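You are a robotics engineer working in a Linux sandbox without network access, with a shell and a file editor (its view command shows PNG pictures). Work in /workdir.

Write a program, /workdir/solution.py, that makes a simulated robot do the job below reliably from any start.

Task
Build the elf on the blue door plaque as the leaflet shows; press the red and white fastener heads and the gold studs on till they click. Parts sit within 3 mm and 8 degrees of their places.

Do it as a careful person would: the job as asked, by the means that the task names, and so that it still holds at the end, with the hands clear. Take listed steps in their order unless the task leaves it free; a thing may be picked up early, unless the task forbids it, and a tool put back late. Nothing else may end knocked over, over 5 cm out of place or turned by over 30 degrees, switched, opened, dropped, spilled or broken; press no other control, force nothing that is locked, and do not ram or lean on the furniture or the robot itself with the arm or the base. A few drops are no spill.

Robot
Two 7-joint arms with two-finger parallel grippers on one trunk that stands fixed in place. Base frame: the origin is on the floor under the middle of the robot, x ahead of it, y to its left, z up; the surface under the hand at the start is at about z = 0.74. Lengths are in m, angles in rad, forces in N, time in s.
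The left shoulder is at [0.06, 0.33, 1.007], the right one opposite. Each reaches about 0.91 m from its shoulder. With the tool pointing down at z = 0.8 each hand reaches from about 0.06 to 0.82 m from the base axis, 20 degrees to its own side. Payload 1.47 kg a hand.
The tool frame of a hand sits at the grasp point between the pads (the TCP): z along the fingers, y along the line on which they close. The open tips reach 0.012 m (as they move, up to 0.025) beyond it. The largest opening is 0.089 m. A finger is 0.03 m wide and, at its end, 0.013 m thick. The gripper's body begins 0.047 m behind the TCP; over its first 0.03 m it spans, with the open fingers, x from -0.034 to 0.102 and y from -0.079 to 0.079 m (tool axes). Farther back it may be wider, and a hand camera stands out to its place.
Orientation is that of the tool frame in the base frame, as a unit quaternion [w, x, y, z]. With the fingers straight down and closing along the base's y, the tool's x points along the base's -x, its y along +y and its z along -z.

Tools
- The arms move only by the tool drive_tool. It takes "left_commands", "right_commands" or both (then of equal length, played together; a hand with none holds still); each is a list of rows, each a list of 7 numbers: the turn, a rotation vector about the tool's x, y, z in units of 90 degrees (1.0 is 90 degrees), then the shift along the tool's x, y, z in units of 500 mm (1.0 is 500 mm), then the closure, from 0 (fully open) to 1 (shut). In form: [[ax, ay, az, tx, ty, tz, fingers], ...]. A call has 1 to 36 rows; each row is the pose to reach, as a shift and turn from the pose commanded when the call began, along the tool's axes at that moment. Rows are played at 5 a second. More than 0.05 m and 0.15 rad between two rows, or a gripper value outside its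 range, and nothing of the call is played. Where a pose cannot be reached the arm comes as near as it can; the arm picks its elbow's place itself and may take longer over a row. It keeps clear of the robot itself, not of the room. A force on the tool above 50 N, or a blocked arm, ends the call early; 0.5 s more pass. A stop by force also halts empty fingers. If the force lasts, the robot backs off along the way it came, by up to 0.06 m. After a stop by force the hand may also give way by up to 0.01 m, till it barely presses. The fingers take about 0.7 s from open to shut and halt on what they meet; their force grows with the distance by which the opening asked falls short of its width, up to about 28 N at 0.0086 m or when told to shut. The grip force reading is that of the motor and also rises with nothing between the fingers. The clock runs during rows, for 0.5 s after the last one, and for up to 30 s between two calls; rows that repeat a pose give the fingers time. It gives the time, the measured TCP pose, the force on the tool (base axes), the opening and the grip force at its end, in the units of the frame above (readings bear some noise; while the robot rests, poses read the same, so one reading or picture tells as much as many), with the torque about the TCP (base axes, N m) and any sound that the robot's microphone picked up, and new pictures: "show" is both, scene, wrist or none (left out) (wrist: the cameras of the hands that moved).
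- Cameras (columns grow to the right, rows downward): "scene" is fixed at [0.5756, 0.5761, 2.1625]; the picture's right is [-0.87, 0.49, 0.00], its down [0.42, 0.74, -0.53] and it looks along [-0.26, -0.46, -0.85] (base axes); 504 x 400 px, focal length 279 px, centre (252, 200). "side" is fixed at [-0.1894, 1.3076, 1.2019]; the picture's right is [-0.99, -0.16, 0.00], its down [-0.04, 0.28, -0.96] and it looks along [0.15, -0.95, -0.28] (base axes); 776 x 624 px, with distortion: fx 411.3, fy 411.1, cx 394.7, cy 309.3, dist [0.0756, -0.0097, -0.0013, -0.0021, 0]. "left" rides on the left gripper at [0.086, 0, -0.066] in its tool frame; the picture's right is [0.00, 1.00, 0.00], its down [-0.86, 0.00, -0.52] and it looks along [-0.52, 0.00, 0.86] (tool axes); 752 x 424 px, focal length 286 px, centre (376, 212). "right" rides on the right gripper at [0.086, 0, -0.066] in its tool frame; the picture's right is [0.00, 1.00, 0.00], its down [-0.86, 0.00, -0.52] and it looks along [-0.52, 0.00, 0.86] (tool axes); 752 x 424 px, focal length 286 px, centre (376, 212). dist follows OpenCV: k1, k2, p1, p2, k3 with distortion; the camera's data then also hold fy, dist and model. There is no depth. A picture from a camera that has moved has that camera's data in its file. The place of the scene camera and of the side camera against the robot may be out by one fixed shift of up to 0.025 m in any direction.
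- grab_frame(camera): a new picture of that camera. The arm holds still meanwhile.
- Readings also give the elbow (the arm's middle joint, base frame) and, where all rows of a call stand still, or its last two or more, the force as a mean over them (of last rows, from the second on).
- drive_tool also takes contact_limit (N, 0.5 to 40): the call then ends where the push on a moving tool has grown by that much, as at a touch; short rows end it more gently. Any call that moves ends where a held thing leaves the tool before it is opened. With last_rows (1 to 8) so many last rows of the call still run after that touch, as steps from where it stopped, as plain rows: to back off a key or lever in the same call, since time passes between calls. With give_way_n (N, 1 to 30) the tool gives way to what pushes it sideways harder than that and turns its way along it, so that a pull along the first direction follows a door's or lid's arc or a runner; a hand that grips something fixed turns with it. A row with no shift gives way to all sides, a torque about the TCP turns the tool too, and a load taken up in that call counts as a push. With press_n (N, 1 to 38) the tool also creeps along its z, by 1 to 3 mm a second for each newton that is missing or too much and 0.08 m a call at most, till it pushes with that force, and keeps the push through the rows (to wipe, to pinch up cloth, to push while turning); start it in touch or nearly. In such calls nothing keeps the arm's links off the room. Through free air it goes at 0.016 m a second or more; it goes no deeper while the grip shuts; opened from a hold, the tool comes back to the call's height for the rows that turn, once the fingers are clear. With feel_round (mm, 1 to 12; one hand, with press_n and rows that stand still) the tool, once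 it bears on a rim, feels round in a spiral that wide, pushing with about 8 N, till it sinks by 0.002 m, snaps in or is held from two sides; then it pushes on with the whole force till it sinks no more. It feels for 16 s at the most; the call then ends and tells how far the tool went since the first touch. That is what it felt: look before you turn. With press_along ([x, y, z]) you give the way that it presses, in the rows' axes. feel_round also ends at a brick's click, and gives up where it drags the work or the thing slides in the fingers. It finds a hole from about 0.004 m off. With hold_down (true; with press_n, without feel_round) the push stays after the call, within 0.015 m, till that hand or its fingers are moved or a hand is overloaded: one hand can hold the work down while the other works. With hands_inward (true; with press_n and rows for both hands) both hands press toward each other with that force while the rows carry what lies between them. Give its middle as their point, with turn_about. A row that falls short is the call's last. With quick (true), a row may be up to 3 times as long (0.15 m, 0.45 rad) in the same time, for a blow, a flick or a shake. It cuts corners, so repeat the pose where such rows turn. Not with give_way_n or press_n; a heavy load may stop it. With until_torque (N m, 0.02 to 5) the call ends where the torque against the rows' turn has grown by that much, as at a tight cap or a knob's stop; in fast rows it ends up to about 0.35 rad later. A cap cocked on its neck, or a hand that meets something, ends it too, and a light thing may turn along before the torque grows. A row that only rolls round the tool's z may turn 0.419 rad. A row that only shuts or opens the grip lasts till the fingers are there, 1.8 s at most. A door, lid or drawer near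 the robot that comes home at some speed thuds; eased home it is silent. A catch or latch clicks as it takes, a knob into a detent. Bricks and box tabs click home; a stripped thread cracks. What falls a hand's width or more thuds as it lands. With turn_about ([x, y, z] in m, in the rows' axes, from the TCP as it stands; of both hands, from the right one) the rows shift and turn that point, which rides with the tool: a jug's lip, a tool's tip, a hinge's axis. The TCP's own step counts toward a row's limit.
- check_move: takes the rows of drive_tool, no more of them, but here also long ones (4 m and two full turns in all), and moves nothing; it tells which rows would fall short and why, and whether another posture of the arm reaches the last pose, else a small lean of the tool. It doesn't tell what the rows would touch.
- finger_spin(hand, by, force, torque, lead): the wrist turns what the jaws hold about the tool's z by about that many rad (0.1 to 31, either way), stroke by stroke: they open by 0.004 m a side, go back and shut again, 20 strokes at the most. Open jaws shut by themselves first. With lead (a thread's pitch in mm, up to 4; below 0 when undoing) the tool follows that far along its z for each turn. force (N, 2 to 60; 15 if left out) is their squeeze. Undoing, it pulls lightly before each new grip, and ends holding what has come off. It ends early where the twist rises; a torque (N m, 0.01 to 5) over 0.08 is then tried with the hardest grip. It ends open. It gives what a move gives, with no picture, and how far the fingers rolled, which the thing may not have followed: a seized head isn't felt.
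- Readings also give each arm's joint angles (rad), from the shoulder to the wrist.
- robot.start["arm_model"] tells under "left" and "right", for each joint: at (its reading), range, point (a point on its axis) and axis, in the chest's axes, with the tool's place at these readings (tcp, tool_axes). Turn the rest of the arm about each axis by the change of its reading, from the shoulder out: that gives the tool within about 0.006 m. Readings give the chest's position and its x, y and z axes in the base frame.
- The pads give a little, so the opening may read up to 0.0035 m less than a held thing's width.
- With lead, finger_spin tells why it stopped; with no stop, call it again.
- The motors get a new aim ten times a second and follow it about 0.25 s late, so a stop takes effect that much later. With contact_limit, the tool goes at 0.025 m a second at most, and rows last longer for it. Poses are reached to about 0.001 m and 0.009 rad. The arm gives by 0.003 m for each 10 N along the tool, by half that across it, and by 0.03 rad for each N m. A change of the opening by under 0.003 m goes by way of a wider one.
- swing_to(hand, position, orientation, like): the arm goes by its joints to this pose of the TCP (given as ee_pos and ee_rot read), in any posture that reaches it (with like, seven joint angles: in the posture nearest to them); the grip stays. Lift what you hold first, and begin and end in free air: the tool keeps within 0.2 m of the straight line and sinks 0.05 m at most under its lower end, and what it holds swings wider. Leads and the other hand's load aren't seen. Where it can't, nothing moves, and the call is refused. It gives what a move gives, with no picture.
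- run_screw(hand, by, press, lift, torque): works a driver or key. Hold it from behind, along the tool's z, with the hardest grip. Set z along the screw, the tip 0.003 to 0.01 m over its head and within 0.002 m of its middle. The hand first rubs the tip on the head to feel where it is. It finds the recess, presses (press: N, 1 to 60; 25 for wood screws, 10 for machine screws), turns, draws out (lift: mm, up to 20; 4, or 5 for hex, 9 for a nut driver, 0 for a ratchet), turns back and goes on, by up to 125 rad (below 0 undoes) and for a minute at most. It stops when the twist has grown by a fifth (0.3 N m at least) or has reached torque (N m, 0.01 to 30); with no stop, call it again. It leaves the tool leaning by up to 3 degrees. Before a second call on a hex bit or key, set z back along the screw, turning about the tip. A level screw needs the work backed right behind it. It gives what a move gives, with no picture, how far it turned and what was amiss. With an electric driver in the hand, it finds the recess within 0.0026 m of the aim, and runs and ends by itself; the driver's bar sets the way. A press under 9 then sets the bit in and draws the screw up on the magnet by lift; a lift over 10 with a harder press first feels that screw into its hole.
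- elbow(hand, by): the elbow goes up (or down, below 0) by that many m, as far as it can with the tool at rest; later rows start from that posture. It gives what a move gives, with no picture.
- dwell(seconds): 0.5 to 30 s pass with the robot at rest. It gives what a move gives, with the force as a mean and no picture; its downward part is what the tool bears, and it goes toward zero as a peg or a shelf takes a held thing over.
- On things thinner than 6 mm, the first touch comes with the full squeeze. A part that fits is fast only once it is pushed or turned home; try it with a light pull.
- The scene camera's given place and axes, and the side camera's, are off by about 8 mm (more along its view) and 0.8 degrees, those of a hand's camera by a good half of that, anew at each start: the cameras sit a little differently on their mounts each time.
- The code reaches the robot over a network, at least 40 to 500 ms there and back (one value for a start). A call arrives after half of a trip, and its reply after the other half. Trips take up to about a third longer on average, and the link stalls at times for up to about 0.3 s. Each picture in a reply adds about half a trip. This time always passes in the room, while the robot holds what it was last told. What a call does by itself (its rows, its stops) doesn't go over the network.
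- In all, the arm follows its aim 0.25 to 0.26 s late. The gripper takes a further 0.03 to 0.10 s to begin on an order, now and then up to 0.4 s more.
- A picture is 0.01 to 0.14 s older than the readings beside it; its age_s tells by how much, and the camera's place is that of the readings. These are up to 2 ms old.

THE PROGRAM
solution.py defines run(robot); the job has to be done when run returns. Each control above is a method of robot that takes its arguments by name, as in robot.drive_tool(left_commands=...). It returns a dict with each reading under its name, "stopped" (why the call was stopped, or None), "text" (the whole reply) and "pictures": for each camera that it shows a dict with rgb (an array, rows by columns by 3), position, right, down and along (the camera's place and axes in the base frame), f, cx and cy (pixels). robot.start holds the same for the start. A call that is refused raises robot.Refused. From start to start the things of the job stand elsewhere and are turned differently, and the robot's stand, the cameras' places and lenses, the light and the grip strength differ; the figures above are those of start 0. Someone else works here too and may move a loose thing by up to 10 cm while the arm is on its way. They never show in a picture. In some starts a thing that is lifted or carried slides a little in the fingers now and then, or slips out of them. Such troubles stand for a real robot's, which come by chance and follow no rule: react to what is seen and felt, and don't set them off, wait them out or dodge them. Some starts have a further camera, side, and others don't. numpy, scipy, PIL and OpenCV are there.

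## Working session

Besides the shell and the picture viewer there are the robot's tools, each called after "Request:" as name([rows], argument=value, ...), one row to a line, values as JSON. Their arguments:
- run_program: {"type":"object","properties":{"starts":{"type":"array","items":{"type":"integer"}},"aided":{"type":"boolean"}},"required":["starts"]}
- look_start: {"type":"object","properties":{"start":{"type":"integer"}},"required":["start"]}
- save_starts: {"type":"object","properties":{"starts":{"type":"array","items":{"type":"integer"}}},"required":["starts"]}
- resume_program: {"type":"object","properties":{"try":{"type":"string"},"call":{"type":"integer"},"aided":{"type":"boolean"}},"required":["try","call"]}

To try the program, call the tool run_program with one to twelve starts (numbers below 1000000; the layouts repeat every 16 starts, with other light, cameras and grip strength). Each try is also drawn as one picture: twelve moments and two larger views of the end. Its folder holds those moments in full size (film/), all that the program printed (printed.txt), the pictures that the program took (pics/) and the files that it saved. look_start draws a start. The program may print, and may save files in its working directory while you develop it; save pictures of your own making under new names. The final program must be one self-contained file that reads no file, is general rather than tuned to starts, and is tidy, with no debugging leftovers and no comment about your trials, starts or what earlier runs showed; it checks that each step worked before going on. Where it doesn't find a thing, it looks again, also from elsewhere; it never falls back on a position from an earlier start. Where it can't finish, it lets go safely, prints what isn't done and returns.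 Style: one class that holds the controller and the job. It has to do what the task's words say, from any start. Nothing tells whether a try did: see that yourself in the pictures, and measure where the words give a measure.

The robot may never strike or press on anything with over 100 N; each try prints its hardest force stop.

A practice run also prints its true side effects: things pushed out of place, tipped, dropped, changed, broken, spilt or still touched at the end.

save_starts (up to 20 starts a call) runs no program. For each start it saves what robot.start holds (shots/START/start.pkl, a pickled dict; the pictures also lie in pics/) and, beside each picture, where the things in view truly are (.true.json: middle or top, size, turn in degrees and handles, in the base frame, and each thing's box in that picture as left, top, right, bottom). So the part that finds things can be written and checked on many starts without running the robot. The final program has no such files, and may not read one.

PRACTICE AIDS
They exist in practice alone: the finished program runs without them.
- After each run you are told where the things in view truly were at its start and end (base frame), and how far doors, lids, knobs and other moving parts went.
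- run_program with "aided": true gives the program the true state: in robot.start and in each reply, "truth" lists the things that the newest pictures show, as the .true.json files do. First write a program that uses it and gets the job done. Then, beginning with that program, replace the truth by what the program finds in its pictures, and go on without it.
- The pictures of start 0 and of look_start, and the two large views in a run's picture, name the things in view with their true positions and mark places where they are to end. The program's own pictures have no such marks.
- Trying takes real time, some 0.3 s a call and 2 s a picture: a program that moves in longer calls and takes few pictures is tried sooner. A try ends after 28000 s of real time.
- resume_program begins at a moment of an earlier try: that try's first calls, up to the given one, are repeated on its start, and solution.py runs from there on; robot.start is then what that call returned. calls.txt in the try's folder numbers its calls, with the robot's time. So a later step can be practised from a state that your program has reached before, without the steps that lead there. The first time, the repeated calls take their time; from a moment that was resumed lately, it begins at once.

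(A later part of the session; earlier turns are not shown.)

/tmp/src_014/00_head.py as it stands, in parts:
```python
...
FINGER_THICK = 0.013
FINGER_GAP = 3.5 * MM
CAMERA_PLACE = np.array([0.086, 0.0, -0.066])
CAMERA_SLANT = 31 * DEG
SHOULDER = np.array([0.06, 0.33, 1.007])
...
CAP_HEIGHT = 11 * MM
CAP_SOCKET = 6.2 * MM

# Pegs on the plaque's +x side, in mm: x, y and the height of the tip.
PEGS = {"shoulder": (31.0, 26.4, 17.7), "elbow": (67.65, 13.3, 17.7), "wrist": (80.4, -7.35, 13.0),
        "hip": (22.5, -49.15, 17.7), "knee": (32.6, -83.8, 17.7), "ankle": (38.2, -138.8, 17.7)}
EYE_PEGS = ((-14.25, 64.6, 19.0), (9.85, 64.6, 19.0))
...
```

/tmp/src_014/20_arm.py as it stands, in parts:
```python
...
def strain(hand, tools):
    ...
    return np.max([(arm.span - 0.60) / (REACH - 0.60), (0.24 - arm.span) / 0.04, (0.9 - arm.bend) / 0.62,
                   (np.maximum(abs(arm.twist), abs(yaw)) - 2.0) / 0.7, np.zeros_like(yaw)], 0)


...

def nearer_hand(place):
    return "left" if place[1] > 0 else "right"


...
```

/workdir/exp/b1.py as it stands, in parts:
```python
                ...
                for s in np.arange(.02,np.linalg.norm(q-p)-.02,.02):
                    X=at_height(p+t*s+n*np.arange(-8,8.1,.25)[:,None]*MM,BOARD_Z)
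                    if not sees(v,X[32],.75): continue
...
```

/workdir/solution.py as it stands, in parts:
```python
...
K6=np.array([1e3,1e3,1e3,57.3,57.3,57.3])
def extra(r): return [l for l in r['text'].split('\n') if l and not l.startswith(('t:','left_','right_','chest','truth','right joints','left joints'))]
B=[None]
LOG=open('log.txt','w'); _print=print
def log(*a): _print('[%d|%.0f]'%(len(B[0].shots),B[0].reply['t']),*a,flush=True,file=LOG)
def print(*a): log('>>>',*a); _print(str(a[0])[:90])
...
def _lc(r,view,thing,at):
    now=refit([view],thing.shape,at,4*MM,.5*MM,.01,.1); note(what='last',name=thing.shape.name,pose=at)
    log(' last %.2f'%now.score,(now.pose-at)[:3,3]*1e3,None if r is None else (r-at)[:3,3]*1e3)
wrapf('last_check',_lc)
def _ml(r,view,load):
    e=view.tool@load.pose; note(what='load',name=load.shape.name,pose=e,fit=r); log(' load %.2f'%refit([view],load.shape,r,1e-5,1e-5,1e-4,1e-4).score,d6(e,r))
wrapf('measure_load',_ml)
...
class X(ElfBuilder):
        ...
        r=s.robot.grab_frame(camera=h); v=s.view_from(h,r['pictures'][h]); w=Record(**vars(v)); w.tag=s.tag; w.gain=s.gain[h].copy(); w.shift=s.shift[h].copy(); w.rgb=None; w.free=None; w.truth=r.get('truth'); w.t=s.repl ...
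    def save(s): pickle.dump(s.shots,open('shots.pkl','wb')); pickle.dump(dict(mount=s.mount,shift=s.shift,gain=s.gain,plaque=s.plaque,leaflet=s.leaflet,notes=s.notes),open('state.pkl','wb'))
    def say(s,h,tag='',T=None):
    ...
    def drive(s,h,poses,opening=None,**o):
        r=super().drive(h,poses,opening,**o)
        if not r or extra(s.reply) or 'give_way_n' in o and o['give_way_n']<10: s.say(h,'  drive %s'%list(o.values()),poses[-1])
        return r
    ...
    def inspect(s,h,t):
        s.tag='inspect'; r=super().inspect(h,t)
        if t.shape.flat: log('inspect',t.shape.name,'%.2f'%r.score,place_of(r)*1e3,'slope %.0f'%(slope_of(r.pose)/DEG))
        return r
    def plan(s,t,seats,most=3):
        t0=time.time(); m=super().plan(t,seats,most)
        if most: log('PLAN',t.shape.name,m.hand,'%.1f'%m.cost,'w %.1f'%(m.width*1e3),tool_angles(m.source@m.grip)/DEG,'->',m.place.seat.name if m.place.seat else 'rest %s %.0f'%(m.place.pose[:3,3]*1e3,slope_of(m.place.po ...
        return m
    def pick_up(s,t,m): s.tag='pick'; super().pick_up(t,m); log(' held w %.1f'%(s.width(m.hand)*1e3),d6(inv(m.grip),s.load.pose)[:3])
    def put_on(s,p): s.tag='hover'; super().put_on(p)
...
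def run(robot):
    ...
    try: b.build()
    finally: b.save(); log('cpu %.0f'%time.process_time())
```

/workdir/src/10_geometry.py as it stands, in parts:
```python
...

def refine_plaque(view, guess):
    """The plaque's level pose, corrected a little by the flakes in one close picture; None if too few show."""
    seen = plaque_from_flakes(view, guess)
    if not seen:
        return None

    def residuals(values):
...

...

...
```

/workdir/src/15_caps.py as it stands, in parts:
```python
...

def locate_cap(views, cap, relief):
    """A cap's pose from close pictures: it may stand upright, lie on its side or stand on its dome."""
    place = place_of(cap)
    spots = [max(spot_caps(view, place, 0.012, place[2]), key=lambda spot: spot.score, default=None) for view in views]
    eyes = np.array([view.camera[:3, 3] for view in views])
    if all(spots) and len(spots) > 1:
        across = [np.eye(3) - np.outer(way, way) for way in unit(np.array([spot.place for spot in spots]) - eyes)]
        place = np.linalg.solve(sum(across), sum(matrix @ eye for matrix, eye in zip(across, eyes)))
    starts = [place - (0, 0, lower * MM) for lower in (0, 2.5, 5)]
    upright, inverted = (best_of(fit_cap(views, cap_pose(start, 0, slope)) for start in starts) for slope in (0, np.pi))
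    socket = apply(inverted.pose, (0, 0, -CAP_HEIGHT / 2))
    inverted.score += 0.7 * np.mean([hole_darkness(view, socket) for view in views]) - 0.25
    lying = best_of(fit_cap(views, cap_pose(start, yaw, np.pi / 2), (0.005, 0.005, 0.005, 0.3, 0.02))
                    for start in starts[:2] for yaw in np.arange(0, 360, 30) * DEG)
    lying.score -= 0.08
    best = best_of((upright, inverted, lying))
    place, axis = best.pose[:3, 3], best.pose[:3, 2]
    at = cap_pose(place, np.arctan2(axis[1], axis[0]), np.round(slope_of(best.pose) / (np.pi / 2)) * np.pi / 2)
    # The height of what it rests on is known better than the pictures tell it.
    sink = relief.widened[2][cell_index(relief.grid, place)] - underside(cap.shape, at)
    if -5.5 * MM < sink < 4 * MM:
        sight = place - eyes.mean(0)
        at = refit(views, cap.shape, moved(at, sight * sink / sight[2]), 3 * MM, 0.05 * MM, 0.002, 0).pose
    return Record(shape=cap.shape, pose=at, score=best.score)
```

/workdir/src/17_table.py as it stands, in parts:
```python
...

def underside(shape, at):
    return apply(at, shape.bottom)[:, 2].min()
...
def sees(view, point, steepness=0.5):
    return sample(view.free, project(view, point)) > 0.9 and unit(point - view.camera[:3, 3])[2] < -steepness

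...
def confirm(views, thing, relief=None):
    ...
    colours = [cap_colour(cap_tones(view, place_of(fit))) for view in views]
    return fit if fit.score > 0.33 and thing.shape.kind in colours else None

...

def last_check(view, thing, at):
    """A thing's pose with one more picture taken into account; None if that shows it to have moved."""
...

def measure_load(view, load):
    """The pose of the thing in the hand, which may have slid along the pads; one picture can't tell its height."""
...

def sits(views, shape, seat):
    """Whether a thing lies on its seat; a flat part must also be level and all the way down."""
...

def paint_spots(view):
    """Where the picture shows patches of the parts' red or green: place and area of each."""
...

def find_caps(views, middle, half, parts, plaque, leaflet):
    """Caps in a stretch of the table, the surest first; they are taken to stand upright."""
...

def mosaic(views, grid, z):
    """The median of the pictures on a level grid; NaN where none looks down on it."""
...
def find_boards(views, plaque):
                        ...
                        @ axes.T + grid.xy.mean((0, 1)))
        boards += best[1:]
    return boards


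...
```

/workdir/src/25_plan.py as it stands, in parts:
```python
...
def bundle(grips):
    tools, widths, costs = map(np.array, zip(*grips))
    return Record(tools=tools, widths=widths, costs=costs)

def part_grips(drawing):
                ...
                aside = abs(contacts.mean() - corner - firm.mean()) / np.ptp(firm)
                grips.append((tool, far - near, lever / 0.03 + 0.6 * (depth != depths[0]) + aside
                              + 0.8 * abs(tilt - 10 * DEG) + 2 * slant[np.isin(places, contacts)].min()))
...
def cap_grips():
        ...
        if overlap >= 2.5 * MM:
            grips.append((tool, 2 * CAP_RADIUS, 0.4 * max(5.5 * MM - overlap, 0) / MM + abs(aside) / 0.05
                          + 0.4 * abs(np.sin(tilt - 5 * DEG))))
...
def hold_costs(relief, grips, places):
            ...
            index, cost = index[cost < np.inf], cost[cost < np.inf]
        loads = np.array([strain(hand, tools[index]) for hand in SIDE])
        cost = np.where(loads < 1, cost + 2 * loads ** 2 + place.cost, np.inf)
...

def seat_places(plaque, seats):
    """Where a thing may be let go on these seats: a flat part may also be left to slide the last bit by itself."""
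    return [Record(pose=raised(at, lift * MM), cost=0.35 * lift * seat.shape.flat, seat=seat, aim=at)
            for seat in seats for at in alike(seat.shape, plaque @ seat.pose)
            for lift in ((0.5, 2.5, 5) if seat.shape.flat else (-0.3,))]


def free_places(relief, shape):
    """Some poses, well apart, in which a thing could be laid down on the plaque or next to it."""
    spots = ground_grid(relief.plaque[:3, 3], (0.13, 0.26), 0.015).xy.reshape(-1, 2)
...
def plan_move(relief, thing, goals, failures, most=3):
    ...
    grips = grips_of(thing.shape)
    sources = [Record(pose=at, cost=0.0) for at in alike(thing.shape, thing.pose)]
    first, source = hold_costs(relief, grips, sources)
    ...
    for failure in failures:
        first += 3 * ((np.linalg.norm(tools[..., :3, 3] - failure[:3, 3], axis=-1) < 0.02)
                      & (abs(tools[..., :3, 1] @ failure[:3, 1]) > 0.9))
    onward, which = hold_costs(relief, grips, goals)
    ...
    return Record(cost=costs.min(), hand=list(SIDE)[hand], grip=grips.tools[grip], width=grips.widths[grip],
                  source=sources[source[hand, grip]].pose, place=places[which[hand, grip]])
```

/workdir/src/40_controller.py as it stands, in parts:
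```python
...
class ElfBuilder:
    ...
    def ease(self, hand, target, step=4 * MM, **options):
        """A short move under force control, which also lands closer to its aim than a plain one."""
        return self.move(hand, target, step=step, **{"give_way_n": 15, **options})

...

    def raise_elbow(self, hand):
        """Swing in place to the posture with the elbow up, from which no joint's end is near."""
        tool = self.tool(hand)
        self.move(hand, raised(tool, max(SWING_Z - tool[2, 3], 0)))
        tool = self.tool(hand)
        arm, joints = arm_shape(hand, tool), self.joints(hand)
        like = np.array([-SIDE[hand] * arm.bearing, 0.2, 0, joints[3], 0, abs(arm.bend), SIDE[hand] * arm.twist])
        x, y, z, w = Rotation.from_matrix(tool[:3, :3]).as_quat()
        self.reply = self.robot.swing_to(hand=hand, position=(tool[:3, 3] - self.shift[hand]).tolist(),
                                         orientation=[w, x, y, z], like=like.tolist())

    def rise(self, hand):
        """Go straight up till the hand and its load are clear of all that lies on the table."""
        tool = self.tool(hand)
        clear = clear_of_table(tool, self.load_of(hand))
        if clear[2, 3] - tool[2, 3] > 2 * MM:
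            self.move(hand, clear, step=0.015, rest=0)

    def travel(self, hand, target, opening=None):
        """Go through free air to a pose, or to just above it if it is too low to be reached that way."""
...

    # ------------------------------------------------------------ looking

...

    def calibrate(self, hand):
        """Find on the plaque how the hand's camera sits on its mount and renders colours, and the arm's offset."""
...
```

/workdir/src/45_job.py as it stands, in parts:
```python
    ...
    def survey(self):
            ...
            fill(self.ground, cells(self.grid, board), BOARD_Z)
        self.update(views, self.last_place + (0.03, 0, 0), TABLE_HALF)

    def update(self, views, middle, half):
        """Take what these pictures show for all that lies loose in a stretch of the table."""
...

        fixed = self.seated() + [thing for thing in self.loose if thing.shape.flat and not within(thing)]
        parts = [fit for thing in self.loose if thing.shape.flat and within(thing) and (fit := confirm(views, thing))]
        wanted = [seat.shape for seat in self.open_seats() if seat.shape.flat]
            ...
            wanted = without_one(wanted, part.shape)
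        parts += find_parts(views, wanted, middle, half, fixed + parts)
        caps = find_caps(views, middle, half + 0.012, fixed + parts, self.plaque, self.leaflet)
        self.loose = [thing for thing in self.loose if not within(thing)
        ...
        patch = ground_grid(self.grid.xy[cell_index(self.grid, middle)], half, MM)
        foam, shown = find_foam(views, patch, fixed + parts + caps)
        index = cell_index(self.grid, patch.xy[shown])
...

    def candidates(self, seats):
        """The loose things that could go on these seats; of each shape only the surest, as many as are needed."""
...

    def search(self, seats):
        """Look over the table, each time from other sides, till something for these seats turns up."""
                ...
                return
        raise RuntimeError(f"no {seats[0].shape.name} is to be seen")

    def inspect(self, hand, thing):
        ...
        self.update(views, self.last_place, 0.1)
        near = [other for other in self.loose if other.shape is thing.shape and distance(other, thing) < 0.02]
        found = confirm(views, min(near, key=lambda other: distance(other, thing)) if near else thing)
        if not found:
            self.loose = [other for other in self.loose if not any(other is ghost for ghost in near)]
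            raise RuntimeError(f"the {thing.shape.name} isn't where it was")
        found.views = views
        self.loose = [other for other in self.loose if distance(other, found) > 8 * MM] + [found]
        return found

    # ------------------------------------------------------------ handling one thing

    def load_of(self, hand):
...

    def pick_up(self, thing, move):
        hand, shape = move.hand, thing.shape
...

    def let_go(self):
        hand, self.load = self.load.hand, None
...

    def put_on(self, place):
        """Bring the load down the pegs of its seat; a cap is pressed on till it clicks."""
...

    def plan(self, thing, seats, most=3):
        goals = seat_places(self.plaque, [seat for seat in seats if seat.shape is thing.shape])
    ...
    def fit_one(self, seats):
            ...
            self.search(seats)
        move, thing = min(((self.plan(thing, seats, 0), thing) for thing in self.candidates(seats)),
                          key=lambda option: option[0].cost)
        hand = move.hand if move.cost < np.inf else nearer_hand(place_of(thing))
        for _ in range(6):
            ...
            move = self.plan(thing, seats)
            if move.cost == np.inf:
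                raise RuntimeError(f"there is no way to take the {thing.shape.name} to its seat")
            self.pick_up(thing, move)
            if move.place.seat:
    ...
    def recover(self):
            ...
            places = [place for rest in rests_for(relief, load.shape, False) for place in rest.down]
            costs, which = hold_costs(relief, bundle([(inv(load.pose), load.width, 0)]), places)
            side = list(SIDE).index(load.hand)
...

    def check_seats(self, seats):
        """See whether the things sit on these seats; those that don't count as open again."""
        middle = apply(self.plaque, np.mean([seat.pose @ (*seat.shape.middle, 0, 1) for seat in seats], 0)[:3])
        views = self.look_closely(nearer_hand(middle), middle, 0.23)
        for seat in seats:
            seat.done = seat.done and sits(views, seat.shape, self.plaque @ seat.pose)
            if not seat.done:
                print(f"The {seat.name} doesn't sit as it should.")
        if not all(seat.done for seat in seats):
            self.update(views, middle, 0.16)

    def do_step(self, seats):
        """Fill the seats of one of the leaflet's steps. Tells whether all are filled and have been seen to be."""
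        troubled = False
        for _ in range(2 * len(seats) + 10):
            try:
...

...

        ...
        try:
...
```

View /workdir/v/a.png

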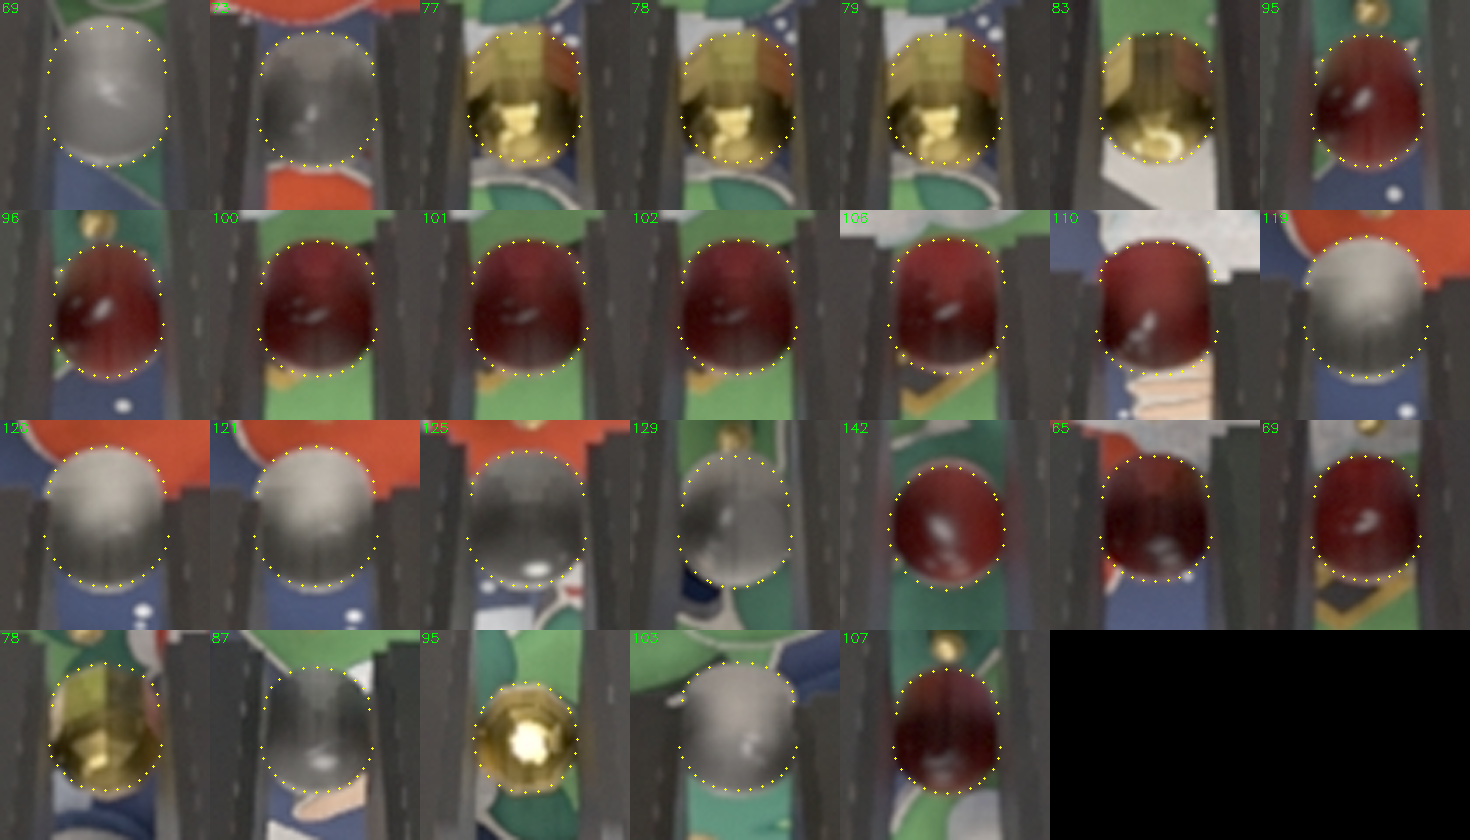

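```bash
cd /workdir && python3 - <<'E'
def sub(f,a,b):
    s=open(f).read(); assert s.count(a)==1,(f,a,s.count(a)); open(f,'w').write(s.replace(a,b))
f='src/15_caps.py'
s=open(f).read()
a=s.index("def locate_cap")
s=s[:a]+'''def locate_cap(views, cap, relief):
    """A cap's pose from close pictures: it may stand upright, lie on its side or stand on its dome."""
    place = place_of(cap)
    spots = [max(spot_caps(view, place, 0.012, place[2]), key=lambda spot: spot.score, default=None) for view in views]
    eyes = np.array([view.camera[:3, 3] for view in views])
    if all(spots) and len(spots) > 1:
        across = [np.eye(3) - np.outer(way, way) for way in unit(np.array([spot.place for spot in spots]) - eyes)]
        place = np.linalg.solve(sum(across), sum(matrix @ eye for matrix, eye in zip(across, eyes)))
    sight = place - eyes.mean(0)

    def fit_as(yaw, slope):
        """The height of what the cap rests on is known better than the pictures tell it, so that one is preferred."""
        start = resting = cap_pose(place, yaw, slope)
        for _ in range(2):
            floor = relief.widened[2][cell_index(relief.grid, resting[:3, 3])]
            resting = moved(resting, sight * (floor - underside(cap.shape, resting)) / sight[2])
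        swivel = 0.3 if slope == np.pi / 2 else 0.002
        spread = np.sqrt((start[:3, :3].T ** 2) @ np.square((4 * MM, 4 * MM, 0.05 * MM)))
        fits = [fit_cap(views, resting, (*spread, swivel, 0.002)),
                fit_cap(views, raised(start, -2 * MM), (5 * MM, 5 * MM, 5 * MM, swivel, 0.002))]
        fits[1].score -= 0.12 if abs(fits[1].pose[2, 3] - resting[2, 3]) > 5.5 * MM else 0.3
        return best_of(fits)

    upright, inverted = fit_as(0, 0), fit_as(0, np.pi)
    socket = apply(inverted.pose, (0, 0, -CAP_HEIGHT / 2))
    inverted.score += 0.7 * np.mean([hole_darkness(view, socket) for view in views]) - 0.25
    lying = best_of(fit_as(yaw, np.pi / 2) for yaw in np.arange(0, 360, 30) * DEG)
    lying.score -= 0.1
    best = best_of((upright, inverted, lying))
    axis, slope = best.pose[:3, 2], np.round(slope_of(best.pose) / (np.pi / 2)) * np.pi / 2
    return Record(shape=cap.shape, pose=cap_pose(best.pose[:3, 3], np.arctan2(axis[1], axis[0]), slope), score=best.score)
'''
open(f,'w').write(s)
E
cat > exp/c25.py <<'E'
exec(open('exp/lib.py').read())
D=pickle.load(open('exp/capset.pkl','rb')); E={}
g=ground_grid((.6,0),.7,.05); t0=time.time()
for i,d in enumerate(D):
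    th=Record(shape=SH[d['name']],pose=d['guess']); f=locate_cap(d['views'],th,Record(grid=g,widened=[0,0,np.full(g.shape,d['level']*MM-.0055)]))
    e=f.pose[2,3]*1e3-d['level']; sl=round(slope_of(f.pose)/DEG)
    if abs(e)>.5 or sl!=d['slope'] or f.score<.45 or i in(28,68): print(i,d['name'][:3],'%.1f %.2f'%(e,f.score),sl,d['slope'])
    if i not in {28,68,25,37,41,55,87,98}: E.setdefault(d['name'][:3],[]).append((e,f.score))
for k,v in E.items(): print(k,np.mean(v,0),np.std(v,0))
print((time.time()-t0)/len(D))
E
./py exp/c25.py
```

```text
0 whi 0.0 0.39 0 0
28 whi 0.0 0.16 0 90
57 whi 0.0 0.45 0 0
61 gol -0.0 0.44 0 0
67 whi 0.0 0.41 0 0
68 whi -0.0 0.53 180 180
78 whi 0.0 0.42 0 0
87 whi 6.8 0.65 0 0
94 whi 0.0 0.45 0 0
98 gol -5.2 0.52 0 0
whi [0.   0.55] [0.   0.09]
gol [0.   0.74] [0.  0.1]
red [0.   0.74] [0.   0.12]
0.6733199514523901
```

```bash
cd /workdir && python3 - <<'E'
def sub(f,a,b):
    s=open(f).read(); assert s.count(a)==1,(f,a,s.count(a)); open(f,'w').write(s.replace(a,b))
f='src/17_table.py'
sub(f,"fit.score > 0.33 and","fit.score > 0.28 and")
sub(f,'''        boards += best[1:]
    return boards
''','''        boards += [trim_board(views, corners, wood) for corners in best[1:]]
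    return boards


def trim_board(views, corners, wood):
    """Move each side of a board to where the pictures that look down steeply show the wood to end."""
    steps, corners = np.arange(-10, 10.1, 0.25) * MM, corners.copy()
    for first, second in ((0, 1), (1, 2), (2, 3), (3, 0)):
        out = unit(corners[first] - corners[first - 1])
        spots, offsets = np.linspace(corners[first], corners[second], 30)[1:-1], []
        for view in views:
            level = TABLE_Z if (view.camera[:2, 3] - spots[0]) @ out > 0 else BOARD_Z
            pixels = project(view, at_height(spots[:, None] + steps[:, None] * out, level))
            yellow = tint(sample(view.rgb, pixels))[..., 1] / wood
            clean = (abs(yellow[:, :12].mean(1) - 1) < 0.4) & (yellow[:, -12:].mean(1) < 0.4)
            clean &= sees(view, at_height(spots, level), 0.7)
            offsets += list(steps[4:-4][(yellow[:, :-8] - yellow[:, 8:]).argmax(1)][clean])
        if len(offsets) > 5:
            corners[[first, second]] += np.median(offsets) * out
    return corners
''')
sub(f,"    return sample(view.free, project(view, point)) > 0.9 and unit(point - view.camera[:3, 3])[2] < -steepness",
"    return (sample(view.free, project(view, point)) > 0.9) & (unit(point - view.camera[:3, 3])[..., 2] < -steepness)")
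E
sed -i 's/X=at_height(p+t\*s+n\*np.arange(-8,8.1,.25)\[:,None\]\*MM,BOARD_Z)/X=at_height(p+t*s+n*np.arange(-8,8.1,.25)[:,None]*MM,TABLE_Z if (c[:2]-p)@n>0 else BOARD_Z)/' exp/b1.py; ./py exp/b1.py
```

```text
014_start1 283.50000000000523 324.0000000000046 ['0.5±0.7(68)', '1.8±0.7(30)', '-0.8±1.2(127)', '-0.5±0.8(84)']
014_start1 283.5000000000104 326.2499999999932 ['-1.0±2.0(45)', '0.0±0.5(20)', '-', '0.5±1.8(37)']
014_start4 284.0000000000139 324.49999999999847 ['0.0±0.5(90)', '1.2±0.3(82)', '0.2±0.2(35)', '-0.5±1.0(123)']
014_start4 283.50000000001563 324.49999999999847 ['0.0±0.8(31)', '0.0±0.6(38)', '-0.1±0.2(12)', '1.2±0.3(27)']
014_start0 284.2500000000078 325.49999999999545 ['-0.2±1.7(30)', '1.0±0.5(21)', '-0.1±0.4(20)', '0.0±1.5(20)']
014_start0 284.250000000013 324.49999999999847 ['-0.5±1.2(37)', '-0.2±1.7(33)', '-', '0.5±2.0(25)']
```

```bash
cd /workdir && python3 - <<'E'
def sub(f,a,b):
    s=open(f).read(); assert s.count(a)==1,(f,a,s.count(a)); open(f,'w').write(s.replace(a,b))
def span(f,a,b,new):
    s=open(f).read(); i=s.index(a); j=s.index(b,i) if b else len(s); open(f,'w').write(s[:i]+new+s[j:])
f='src/17_table.py'
span(f,"def sits","def paint_spots",'''def sits(views, drawing, seat):
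    """Whether a flat part lies on its seat, level and all the way down."""
    fit = refit(views, drawing, seat, 4 * MM, 4 * MM, 0.1, 0.1)
    errors = apply(fit.pose, drawing.holes) - apply(seat, drawing.holes)
    return fit.score > 0.55 and np.linalg.norm(errors, axis=1).max() < 2.5 * MM and slope_of(fit.pose) < 5 * DEG


''')
span(f,"def find_caps","def mosaic",'''def find_caps(views, middle, half, parts, seated, plaque, leaflet):
    """Loose caps in a stretch of the table, the surest first; they are taken to stand upright."""
    def on_any(things, spot):
        pixel = project(spot.view, spot.place)
        return any(covers(thing, on_level(spot.view, pixel, place_of(thing)[2] + height), margin)
                   for thing in things for height, margin in ((0, 2 * MM), (8 * MM, -8 * MM)))

    fittings, spots = cKDTree(apply(plaque, FITTINGS)), []
    for spot in chain(*(spot_caps(view, middle, half, BOARD_Z + 3 * MM) for view in views)):
        sight = np.array([on_level(spot.view, project(spot.view, spot.place), PLAQUE_Z + z * MM) for z in (5, 11, 17)])
        if (abs(apply(inv(plaque), sight[0])[:2]) < PLAQUE_HALF).all():
            spot.place = sight[0]
        # Prints and pegs can look round too, so a cap among them has to show more clearly.
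        if on_any(seated, spot) or fittings.query(sight)[0].min() < 6 * MM:
            spot.place, spot.score = sight[1], spot.score - 0.27
        known = on_any(parts + [thing for thing in seated if not thing.shape.flat], spot)
        if spot.score > 0.5 and not known and leaflet_height(leaflet, spot.place) == TABLE_Z:
            spots.append(spot)
    groups = []
    for spot in sorted(spots, key=lambda spot: -spot.score):
        near = [group for group in groups if np.linalg.norm(group[0].place - spot.place) < 11 * MM]
        if near:
            near[0].append(spot)
        else:
            groups.append([spot])
    return [Record(shape=CAPS[group[0].colour], pose=pose(None, np.mean([spot.place for spot in group], 0)),
                   score=group[0].score) for group in groups]


''')
f='src/20_arm.py'
sub(f,'''(np.maximum(abs(arm.twist), abs(yaw)) - 2.0) / 0.7, np.zeros_like(yaw)], 0)''','''(np.maximum(abs(arm.twist), abs(yaw)) - 2.0) / 0.7, (-SIDE[hand] * arm.bearing - 0.6) / 0.45,
                   np.zeros_like(yaw)], 0)''')
f='src/25_plan.py'
sub(f,'''    tools, widths, costs = map(np.array, zip(*grips))
    return Record(tools=tools, widths=widths, costs=costs)''','''    """Grips as arrays: the tool's pose, the width, how far the pads overlap the thing's side, and a cost."""
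    tools, widths, overlaps, costs = map(np.array, zip(*grips))
    return Record(tools=tools, widths=widths, overlaps=overlaps, costs=costs)''')
sub(f,"grips.append((tool, far - near, lever","grips.append((tool, far - near, depth, lever")
sub(f,"grips.append((tool, 2 * CAP_RADIUS, 0.4 *","grips.append((tool, 2 * CAP_RADIUS, overlap, 0.4 *")
sub(f,'''        loads = np.array([strain''','''        if place.seat:
            # The camera tells the place of the thing in the hand less well the flatter it looks at it.
            cost += 4 * np.clip(0.7 + unit(tools[index, :3, :3] @ ((0, 0, 0.02) - CAMERA_PLACE))[:, 2], 0, None)
        loads = np.array([strain''')
sub(f,"source=sources[source[hand, grip]].pose, place=","overlap=grips.overlaps[grip], source=sources[source[hand, grip]].pose, place=")
sub(f,"sources = [Record(pose=at, cost=0.0) for","sources = [Record(pose=at, cost=0.0, seat=None) for")
f='src/40_controller.py'
span(f,"    def raise_elbow","    def rise",'''    def raise_elbow(self, hand):
        """Swing in place to the posture with the elbow up, from which no joint's end is near; False if it can't."""
        tool = self.tool(hand)
        self.move(hand, raised(tool, max(SWING_Z - tool[2, 3], 0)))
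        tool = self.tool(hand)
        arm, joints = arm_shape(hand, tool), self.joints(hand)
        like = np.array([-SIDE[hand] * arm.bearing, 0.2, 0, joints[3], 0, abs(arm.bend), SIDE[hand] * arm.twist])
        x, y, z, w = Rotation.from_matrix(tool[:3, :3]).as_quat()
        try:
            self.reply = self.robot.swing_to(hand=hand, position=(tool[:3, 3] - self.shift[hand]).tolist(),
                                             orientation=[w, x, y, z], like=like.tolist())
        except self.robot.Refused:
            return False
        return True

''')
span(f,"    def travel","    # ------------------------------------------------------------ looking",'''    def head_for(self, hand, target, opening=None):
        """Set off through free air for a pose. Tells whether the arm got there."""
        self.check_load(hand)
        poses = route(hand, self.tool(hand), target, self.load_of(hand), self.leaflet)
        arrived = self.drive(hand, poses + poses[-1:] * 2, opening)
        self.check_load(hand)
        if self.reply["stopped"]:
            raise RuntimeError(f"the {hand} arm was stopped on its way")
        return arrived

    def travel(self, hand, target, opening=None):
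        """Go through free air to a pose, or to just above it if it is too low to be reached that way."""
        self.parked.discard(hand)
        self.rise(hand)
        for attempt in range(4):
            if self.head_for(hand, target, opening) and (attempt or (abs(self.joints(hand)) < EASY_JOINTS).all()):
                return
            if not self.raise_elbow(hand):
                self.head_for(hand, parking(hand))
                self.raise_elbow(hand)
        raise RuntimeError(f"the {hand} arm doesn't get to its place")

    def park(self, hand):
        if hand not in self.parked:
            self.travel(hand, parking(hand))
            self.parked.add(hand)

''')
sub('src/20_arm.py',"def nearer_hand",'''def parking(hand):
    place = PARKING * (1, SIDE[hand], 1)
    return pose(tool_turn(outward(hand, place), 0), place)


def nearer_hand''')
sub(f,"    def calibrate(self",'''    def track_plaque(self, views):
        """Follow the plaque if these pictures show that it has been shifted."""
        for view in views:
            if seen := plaque_from_flakes(view, self.plaque) or plaque_from_flakes(view):
                corners = box((0, 0), PLAQUE_HALF)
                found = flat_pose(*seen.pose[:2, 3], PLAQUE_Z, yaw_of(seen.pose))
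                if abs(apply(found, corners) - apply(self.plaque, corners)).max() > 4 * MM:
                    self.plaque = refine_plaque(view, found, found)
                return

    def calibrate(self''')
sub('src/10_geometry.py','''def refine_plaque(view, guess):
    """The plaque's level pose, corrected a little by the flakes in one close picture; None if too few show."""
    seen = plaque_from_flakes(view, guess)
    if not seen:
        return None
''','''def refine_plaque(view, guess):
    """The plaque's level pose, corrected a little by the flakes in one close picture if enough of them show."""
    seen = plaque_from_flakes(view, guess)
    if not seen:
        return guess
''')
sub(f,"self.plaque = refine_plaque(view, found, found)","self.plaque = found")
sub('src/00_head.py',"CAP_SOCKET = 6.2 * MM\n","CAP_SOCKET = 6.2 * MM\n\n# Where a thing is tried on its pegs, one after the other: mm along the tool's x and y.\nTRIALS = ((0, 0), (0, 0), (1.4, 0), (-1.4, 0), (0, 1.2), (0, -1.2))\n".replace("TRIALS","OFFSETS"))
f='src/45_job.py'
sub(f,'''        self.update(views, self.last_place + (0.03, 0, 0), TABLE_HALF)
''','''        self.update(views, self.last_place + (0.03, 0, 0), TABLE_HALF)
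        return True
''')
sub(f,'''        fixed = self.seated() + [thing for thing in self.loose if thing.shape.flat and not within(thing)]
''','''        seated, others = self.seated(), [thing for thing in self.loose if thing.shape.flat and not within(thing)]
''')
sub(f,'''        parts += find_parts(views, wanted, middle, half, fixed + parts)
        caps = find_caps(views, middle, half + 0.012, fixed + parts, self.plaque, self.leaflet)''','''        parts += find_parts(views, wanted, middle, half, seated + others + parts)
        caps = find_caps(views, middle, half + 0.012, others + parts, seated, self.plaque, self.leaflet)''')
sub(f,"find_foam(views, patch, fixed + parts + caps)","find_foam(views, patch, seated + others + parts + caps)")
span(f,"    def candidates","    def search",'''    def misses(self, thing):
        """How often the fingers have failed to take a thing where it lies."""
        return sum(np.linalg.norm(failure.place - place_of(thing)) < 0.012 for failure in self.failures)

    def candidates(self, seats):
        """The loose things that could go on these seats; of each shape only the surest, as many as are needed."""
        things = sorted((thing for thing in self.loose if self.misses(thing) < 4),
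                        key=lambda thing: 0.15 * self.misses(thing) - thing.score)
        return [thing for number, thing in enumerate(things)
                if count_of(thing.shape, things[:number]) < count_of(thing.shape, seats)]

    def look_round(self, place, turn=0.0):
        views = self.look_closely(nearer_hand(place), place, 0.24, turn)
        self.track_plaque(views)
        self.update(views, place, 0.13)

''')
sub(f,'''        raise RuntimeError(f"no {seats[0].shape.name} is to be seen")''','''        self.failures.clear()
        raise RuntimeError(f"no {seats[0].shape.name} is to be seen")''')
span(f,"        near = [other for other in self.loose if other.shape is thing.shape","    # ------------------------------------------------------------ handling",'''        near = [other for other in self.loose if other.shape is thing.shape and distance(other, thing) < 0.02]
        nearest = min(near, key=lambda other: distance(other, thing), default=thing)
        found = confirm(views, nearest, self.relief(nearest))
        self.loose = [other for other in self.loose if other is not nearest]
        if not found:
            raise RuntimeError(f"the {thing.shape.name} isn't where it was")
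        found.views, found.score = views, max(found.score, nearest.score)
        self.loose = [other for other in self.loose if distance(other, found) > 8 * MM] + [found]
        return found

''')
span(f,"    def pick_up","    def let_go",'''    def reach_down(self, hand, thing, move):
        """Bring the open fingers down on both sides of a thing. Gives the thing's pose and the way back up."""
        self.park(OTHER[hand])
        self.travel(hand, raised(move.source @ move.grip, 0.055), move.width + 2 * FINGER_GAP)
        source = last_check(self.look(hand), thing, move.source)
        if source is None:
            raise RuntimeError(f"the {thing.shape.name} has moved")
        target = source @ move.grip
        up = unit((0, 0, 1) - target[:3, 1] * target[2, 1])
        if self.ease(hand, moved(target, 0.012 * up), step=0.01, contact_limit=4, rest=0):
            self.ease(hand, target, step=2.5 * MM, contact_limit=3)
        if self.tool(hand)[2, 3] - target[2, 3] > min(move.overlap - 1.8 * MM, 2.5 * MM):
            raise RuntimeError(f"the fingers don't get down beside the {thing.shape.name}")
        return source, up

    def pick_up(self, thing, move):
        hand, shape = move.hand, thing.shape
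        self.failures.append(Record(place=place_of(thing), tool=move.source @ move.grip))
        source, up = self.reach_down(hand, thing, move)
        # A light squeeze comes first, so that fingers which miss the thing's sides don't wedge themselves over it.
        for opening in (move.width - (5 if shape.flat else 3) * MM, 0):
            self.set_opening(hand, opening)
            if abs(self.width(hand) - move.width) > (3.5 if shape.flat else 1.4) * MM:
                self.set_opening(hand, max(self.width(hand), move.width) + 2 * FINGER_GAP)
                raise RuntimeError(f"the fingers have no proper hold of the {shape.name}")
        held = inv(self.tool(hand)) @ source
        held[1, 3] = inv(move.grip)[1, 3]
        self.load = Record(hand=hand, shape=shape, pose=held, width=self.width(hand), source=source)
        if not self.move(hand, moved(self.tool(hand), 0.012 * up), step=4 * MM, rest=0, contact_limit=10):
            self.let_go()
            raise RuntimeError(f"the {shape.name} doesn't come up")
        self.loose = [other for other in self.loose if other is not thing]
        self.rise(hand)
        self.check_load(hand)
        self.failures.pop()

''')
span(f,"    def put_on","    def plan(",'''    def line_up(self, place, offset):
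        """Hold the load just over its pegs, as one picture shows it and the plaque. Gives the pose it has to reach."""
        hand = self.load.hand
        self.travel(hand, self.tool_for(self.plaque @ place.aim))
        view = self.look(hand)
        self.track_plaque([view])
        self.load.pose = inv(view.tool) @ measure_load(view, self.load)
        aim = moved(refine_plaque(view, self.plaque) @ place.aim, unit(view.tool[:3, :2].T * (1, 1, 0)).T @ offset)
        self.move(hand, clear_of_table(self.tool_for(aim), self.load), rest=0)
        self.ease(hand, self.tool_for(raised(aim, place.seat.slide + 2 * MM)), step=5 * MM, contact_limit=6)
        return aim

    def height_over(self, aim):
        self.check_load(self.load.hand)
        return (self.tool(self.load.hand) @ self.load.pose)[2, 3] - aim[2, 3]

    def slide_down(self, aim, place):
        self.ease(self.load.hand, self.tool_for(raised(aim, place.lift)), step=2 * MM, contact_limit=6, give_way_n=2)
        return self.height_over(aim) < min(place.seat.slide - 2.5 * MM, 6.3 * MM)

    def press_on(self, aim):
        hand = self.load.hand
        for limit in (6, 12):
            deeper = raised(self.tool(hand), -self.height_over(aim) - limit * ARM_GIVE - MM)
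            self.ease(hand, deeper, step=MM, contact_limit=limit, give_way_n=1)
            if "snap" in self.reply["text"]:
                return True
            if self.height_over(aim) > CAP_SOCKET - 2 * MM:
                break
        return False

    def put_on(self, place):
        """Bring the load down the pegs of its seat; a cap is pressed on till it clicks."""
        seat, load = place.seat, self.load
        for offset in np.array(OFFSETS) * MM:
            aim = self.line_up(place, offset)
            if self.slide_down(aim, place) if seat.shape.flat else self.press_on(aim):
                seat.done = True
                return self.let_go()
            # The load has come down on a peg's tip, and that tells how high it sits in the hand.
            error = self.height_over(aim) - (seat.slide - 0.4 * MM)
            if 0.6 * MM < abs(error) < 4 * MM:
                load.pose = inv(self.tool(load.hand)) @ raised(self.tool(load.hand) @ load.pose, -error)
        raise RuntimeError(f"the {seat.name} doesn't go on")

''')
sub(f,'''        move, thing = min(((self.plan(thing, seats, 0), thing) for thing in self.candidates(seats)),
                          key=lambda option: option[0].cost)
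''','''        # What has fallen onto the plaque comes first, since it may be in the others' way.
        move, thing = min(((self.plan(thing, seats, 0), thing) for thing in self.candidates(seats)),
                          key=lambda option: min(option[0].cost, 9) + 3 * self.misses(option[1])
                          - 10 * on_plaque(self.plaque, place_of(option[1])))
''')
sub(f,'''            if move.cost == np.inf:
''','''            if move.cost == np.inf:
                self.failures.append(Record(place=place_of(thing), tool=np.eye(4)))
''')
sub(f,"bundle([(inv(load.pose), load.width, 0)])","bundle([(inv(load.pose), load.width, 0, 0)])")
span(f,"    def check_seats",None,'''    def check_seats(self, seats):
        """See whether the flat parts sit on these seats; those that don't, seen from two sides, count as open again."""
        doubted = [seat for seat in seats if seat.shape.flat]
        for turn in (0.0, 0.7):
            if not doubted:
                return
            middle = apply(self.plaque, np.mean([apply(seat.pose, seat.shape.middle) for seat in doubted], 0))
            views = self.look_closely(nearer_hand(middle), middle, 0.23, turn)
            self.track_plaque(views)
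            plaque = refine_plaque(views[0], self.plaque)
            doubted = [seat for seat in doubted if not sits(views, seat.shape, plaque @ seat.pose)]
        for seat in doubted:
            print(f"The {seat.name} doesn't sit as it should.")
            seat.done = False
        self.update(views, middle, 0.16)

    def advance(self, seats):
        """Fill one more of the seats of a step. Tells whether all are filled and have been found to be."""
        if not all(seat.done for seat in seats):
            self.fit_one([seat for seat in seats if not seat.done])
        if all(seat.done for seat in seats):
            self.check_seats(seats)
        return all(seat.done for seat in seats)

    def clear_hands(self):
        if self.load:
            self.recover()
        for hand in SIDE:
            self.park(hand)
        return True

    def persist(self, task, tries, *arguments):
        """Repeat a task till it tells of success, and recover from trouble in between. Tells whether it succeeded."""
        troubled = False
        for _ in range(tries):
            try:
                if troubled and self.grid:
                    self.recover()
                troubled = False
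                if task(*arguments):
                    return True
            except (RuntimeError, self.robot.Refused) as trouble:
                print(f"Trouble: {trouble}.")
                troubled = True
        return False

    def build(self):
        if self.persist(self.survey, 3):
            for seats in self.steps:
                if not self.persist(self.advance, 2 * len(seats) + 12, seats):
                    break
        if not self.persist(self.clear_hands, 3):
            print("The hands aren't clear.")
        missing = [seat.name for seat in self.open_seats()]
        print(f"Not done: {', '.join(missing)}." if missing else "The elf is built.")
''')
sub('src/00_head.py',"FINGER_GAP = 3.5 * MM\n","FINGER_GAP = 3.5 * MM\nARM_GIVE = 0.3 * MM  # for each newton along the tool\n")
f='src/17_table.py'
sub(f,"def underside",'''def count_of(shape, things):
    return sum(thing.shape is shape for thing in things)


def on_plaque(plaque, point):
    return (abs(apply(inv(plaque), point)[:2]) < PLAQUE_HALF).all()


def underside''')
sub(f,"        if (abs(apply(inv(plaque), sight[0])[:2]) < PLAQUE_HALF).all():","        if on_plaque(plaque, sight[0]):")
f='src/25_plan.py'
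span(f,"def seat_places","def free_places",'''def seat_places(plaque, seats):
    """Where a thing may be let go on these seats: a flat part may also be left to slide the last bit by itself."""
    return [Record(pose=raised(plaque @ at, lift * MM), cost=0.35 * lift * seat.shape.flat, seat=seat, aim=at,
                   lift=lift * MM)
            for seat in seats for at in alike(seat.shape, seat.pose)
            for lift in ((0.5, 2.5, 5) if seat.shape.flat else (-0.3,))]


''')
sub(f,'''(tools[..., :3, 3] - failure[:3, 3], axis=-1) < 0.02)
                      & (abs(tools[..., :3, 1] @ failure[:3, 1]) > 0.9))''','''(tools[..., :3, 3] - failure.tool[:3, 3], axis=-1) < 0.02)
                      & (abs(tools[..., :3, 1] @ failure.tool[:3, 1]) > 0.9))''')
E
cat > exp/dbg.py <<'E'
import pickle, time, traceback
np.set_printoptions(precision=1,suppress=True,linewidth=200)
K6=np.array([1e3,1e3,1e3,57.3,57.3,57.3])
def extra(r): return [l for l in r['text'].split('\n') if l and not l.startswith(('t:','left_','right_','chest','truth','right joints','left joints','stops so far'))]
B=[None]
LOG=open('log.txt','w'); _print=print
def log(*a): _print('[%d|%.0f]'%(len(B[0].shots),B[0].reply['t']),*a,flush=True,file=LOG)
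def print(*a): log('>>>',*a); _print(str(a[0])[:80])
def light(t): return Record(name=t.shape.name,pose=t.pose,score=t.score)
def wrapf(name,after):
    f=globals()[name]
    def g(*a,**k):
        r=f(*a,**k); after(r,*a,**k); return r
    globals()[name]=g
def note(**k): B[0].notes.append(dict(n=len(B[0].shots),**k))
def d6(a,b): return as_six(inv(a)@b)*K6
def _lc(r,view,thing,at):
    now=refit([view],thing.shape,at,4*MM,.3*MM,.01,.1); note(what='last',name=thing.shape.name,pose=at,fit=r)
    log(' last %.2f'%now.score,(now.pose-at)[:3,3]*1e3,None if r is None else (r-at)[:3,3]*1e3)
wrapf('last_check',_lc)
def _ml(r,view,load):
    e=view.tool@load.pose; note(what='load',name=load.shape.name,pose=e,fit=r); m=(*load.shape.middle,0,1); log(' load %.2f'%refit([view],load.shape,r,1e-5,1e-5,1e-4,1e-4).score,(inv(view.tool)@(r-e)@m)[:3]*1e3,d6(e,r)[3:])
wrapf('measure_load',_ml)
wrapf('refine_plaque',lambda r,v,g: log(' plaque',None if r is g else d6(g,r)[[0,1,2,5]]))
def _sits(r,views,shape,seat):
    f=refit(views,shape,seat,4*MM,4*MM,.1,.1); note(what='sits',name=shape.name,pose=seat,fit=f.pose); log(' sits',shape.name,bool(r),'%.2f'%f.score,d6(seat,f.pose))
wrapf('sits',_sits)
def _lo(f,views,thing,relief): note(what='cap',name=thing.shape.name,pose=thing.pose,fit=f.pose); log(' cap',thing.shape.kind,'%.2f'%f.score,place_of(f)*1e3,'%.0f'%(slope_of(f.pose)/DEG),[cap_colour(cap_tones(v,place_of(f))) for v in views])
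wrapf('locate_cap',_lo)
class X(ElfBuilder):
    def __init__(s,r): super().__init__(r); s.shots=[]; s.notes=[]; s.tag=''; B[0]=s
    def look(s,h):
        r=s.robot.grab_frame(camera=h); v=s.view_from(h,r['pictures'][h]); w=Record(**vars(v)); w.tag=s.tag; w.gain=s.gain[h].copy(); w.shift=s.shift[h].copy(); w.rgb=None; w.free=None; w.truth=r.get('truth'); w.t=s.reply['t']; s.shots.append(w); return v
    def save(s): pickle.dump(s.shots,open('shots.pkl','wb')); pickle.dump(dict(mount=s.mount,shift=s.shift,gain=s.gain,plaque=s.plaque,leaflet=s.leaflet,notes=s.notes,ground=None if s.ground is None else np.uint8(np.round((s.ground-TABLE_Z)*1e3)),corner=s.grid and s.grid.corner),open('state.pkl','wb'))
    def say(s,h,tag='',T=None):
        e='' if T is None else 'err %s'%((s.tool(h)[:3,3]-T[:3,3])*1e3)
        log(tag,e,'w %.1f'%(s.width(h)*1e3),(s.reply['stopped'] or '')[:(17 if 'contact' in (s.reply['stopped'] or '') else 200)],[l[:150] for l in extra(s.reply) if l!=s.reply['stopped']][:3] or '')
    def drive(s,h,poses,opening=None,**o):
        r=super().drive(h,poses,opening,**o)
        if not r or extra(s.reply) or 'give_way_n' in o and o['give_way_n']<10: s.say(h,'  drive %s'%list(o.values()),poses[-1])
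        return r
    def raise_elbow(s,h): j=s.joints(h); r=super().raise_elbow(h); log('SWING',h,j,s.joints(h) if r else 'REFUSED',s.tool(h)[:3,3]*1e3); return r
    def survey(s):
        super().survey(); log('survey',as_six(s.plaque)*K6,' '.join('%s%.2f'%(t.shape.name[:3],t.score) for t in s.loose)); note(what='survey',loose=[light(t) for t in s.loose]); return True
    def inspect(s,h,t):
        s.tag='inspect'; r=super().inspect(h,t)
        if t.shape.flat: log('inspect',t.shape.name,'%.2f'%r.score,place_of(r)*1e3,'slope %.0f'%(slope_of(r.pose)/DEG))
        return r
    def plan(s,t,seats,most=3):
        t0=time.time(); m=super().plan(t,seats,most)
        if most: log('PLAN',t.shape.name,m.hand,'%.1f'%m.cost,'w %.1f ov %.1f'%(m.width*1e3,m.overlap*1e3),tool_angles(m.source@m.grip)/DEG,'->',m.place.seat.name.split(' at the ')[-1] if m.place.seat else 'rest %s %.0f'%(m.place.pose[:3,3]*1e3,slope_of(m.place.pose)/DEG),tool_angles(m.place.pose@m.grip)/DEG,'lift %.1f'%(m.place.lift*1e3) if m.place.seat and t.shape.flat else '')
        return m
    def pick_up(s,t,m): s.tag='pick'; super().pick_up(t,m); log(' held w %.1f'%(s.width(m.hand)*1e3),(s.load.pose-inv(m.grip))[:3,3]*1e3)
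    def put_on(s,p): s.tag='hover'; super().put_on(p)
    def track_plaque(s,v):
        p=s.plaque; super().track_plaque(v)
        if p is not s.plaque: log('PLAQUE MOVED',d6(p,s.plaque))
    def look_round(s,p,turn=0.): s.tag='round'; super().look_round(p,turn); log('round',p*1e3,' '.join('%s%.2f'%(t.shape.name[:3],t.score) for t in s.loose))
    def check_seats(s,x): s.tag='check'; super().check_seats(x)
def run(robot):
    b=X(robot)
    try: b.build()
    finally: b.save(); log('cpu %.0f'%time.process_time())
E
python3 build.py exp/dbg.py && python3 -m pyflakes solution.py 2>&1 | head; cat exp/p1.py
```

```text
2041 lines
python3.13: No module named pyflakes
exec(open('exp/lib.py').read())
R={**pickle.load(open('exp/found16.pkl','rb')),**pickle.load(open('exp/found24.pkl','rb'))}
for n in map(int,sys.argv[1:]):
    S,P,T=loadn(n); p=P['left']; V=list(S); lf=find_leaflet(V,p)
    loose=[Record(shape=SH[k],pose=q,score=1) for k,q in R[n][0]]; t0=time.time()
    loose+=find_caps(V,p[:3,3],TABLE_HALF,loose,p,lf)[:10]
    grid=ground_grid(p[:3,3]+(.09,0,0),(.42,.72),MM); ground=np.full(grid.shape,TABLE_Z,np.float32)
    for b in R[n][1]: fill(ground,cells(grid,b),BOARD_Z)
    foam,shown=find_foam(V,grid,loose); ground[foam&(ground>TABLE_Z+MM)]=FOAM_Z; out=[]; fixed=[]
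    if n==16: cv2.imwrite('v/a.png',np.uint8(np.clip((make_relief(grid,ground,p,lf,loose).widened[0]-TABLE_Z)*8000,0,255)).T[::-1,::-1])
    for seats in make_steps():
        while seats:
            C=[t for t in loose if any(s.shape is t.shape for s in seats)]
            if not C: out.append('MISSING'); break
            t=C[0]; loose=[x for x in loose if x is not t]; t1=time.time()
            m=plan_move(make_relief(grid,ground,p,lf,loose+fixed),t,seat_places(p,[s for s in seats if s.shape is t.shape]),[])
            if m.cost==np.inf: print('INF',t.shape.name,(place_of(t)-p[:3,3])*1e3,t.score,[s.name for s in seats if s.shape is t.shape])
            s=m.place.seat or [s for s in seats if s.shape is t.shape][0]; seats=[x for x in seats if x is not s]; fixed.append(Record(shape=s.shape,pose=p@s.pose))
            out.append('%s %s%.1f%s'%(t.shape.name[:2],m.hand[0],m.cost,'' if m.place.seat else '*(%.0fs)'%(time.time()-t1)))
    print(n,', '.join(out),'%.0fs'%(time.time()-t0))
```

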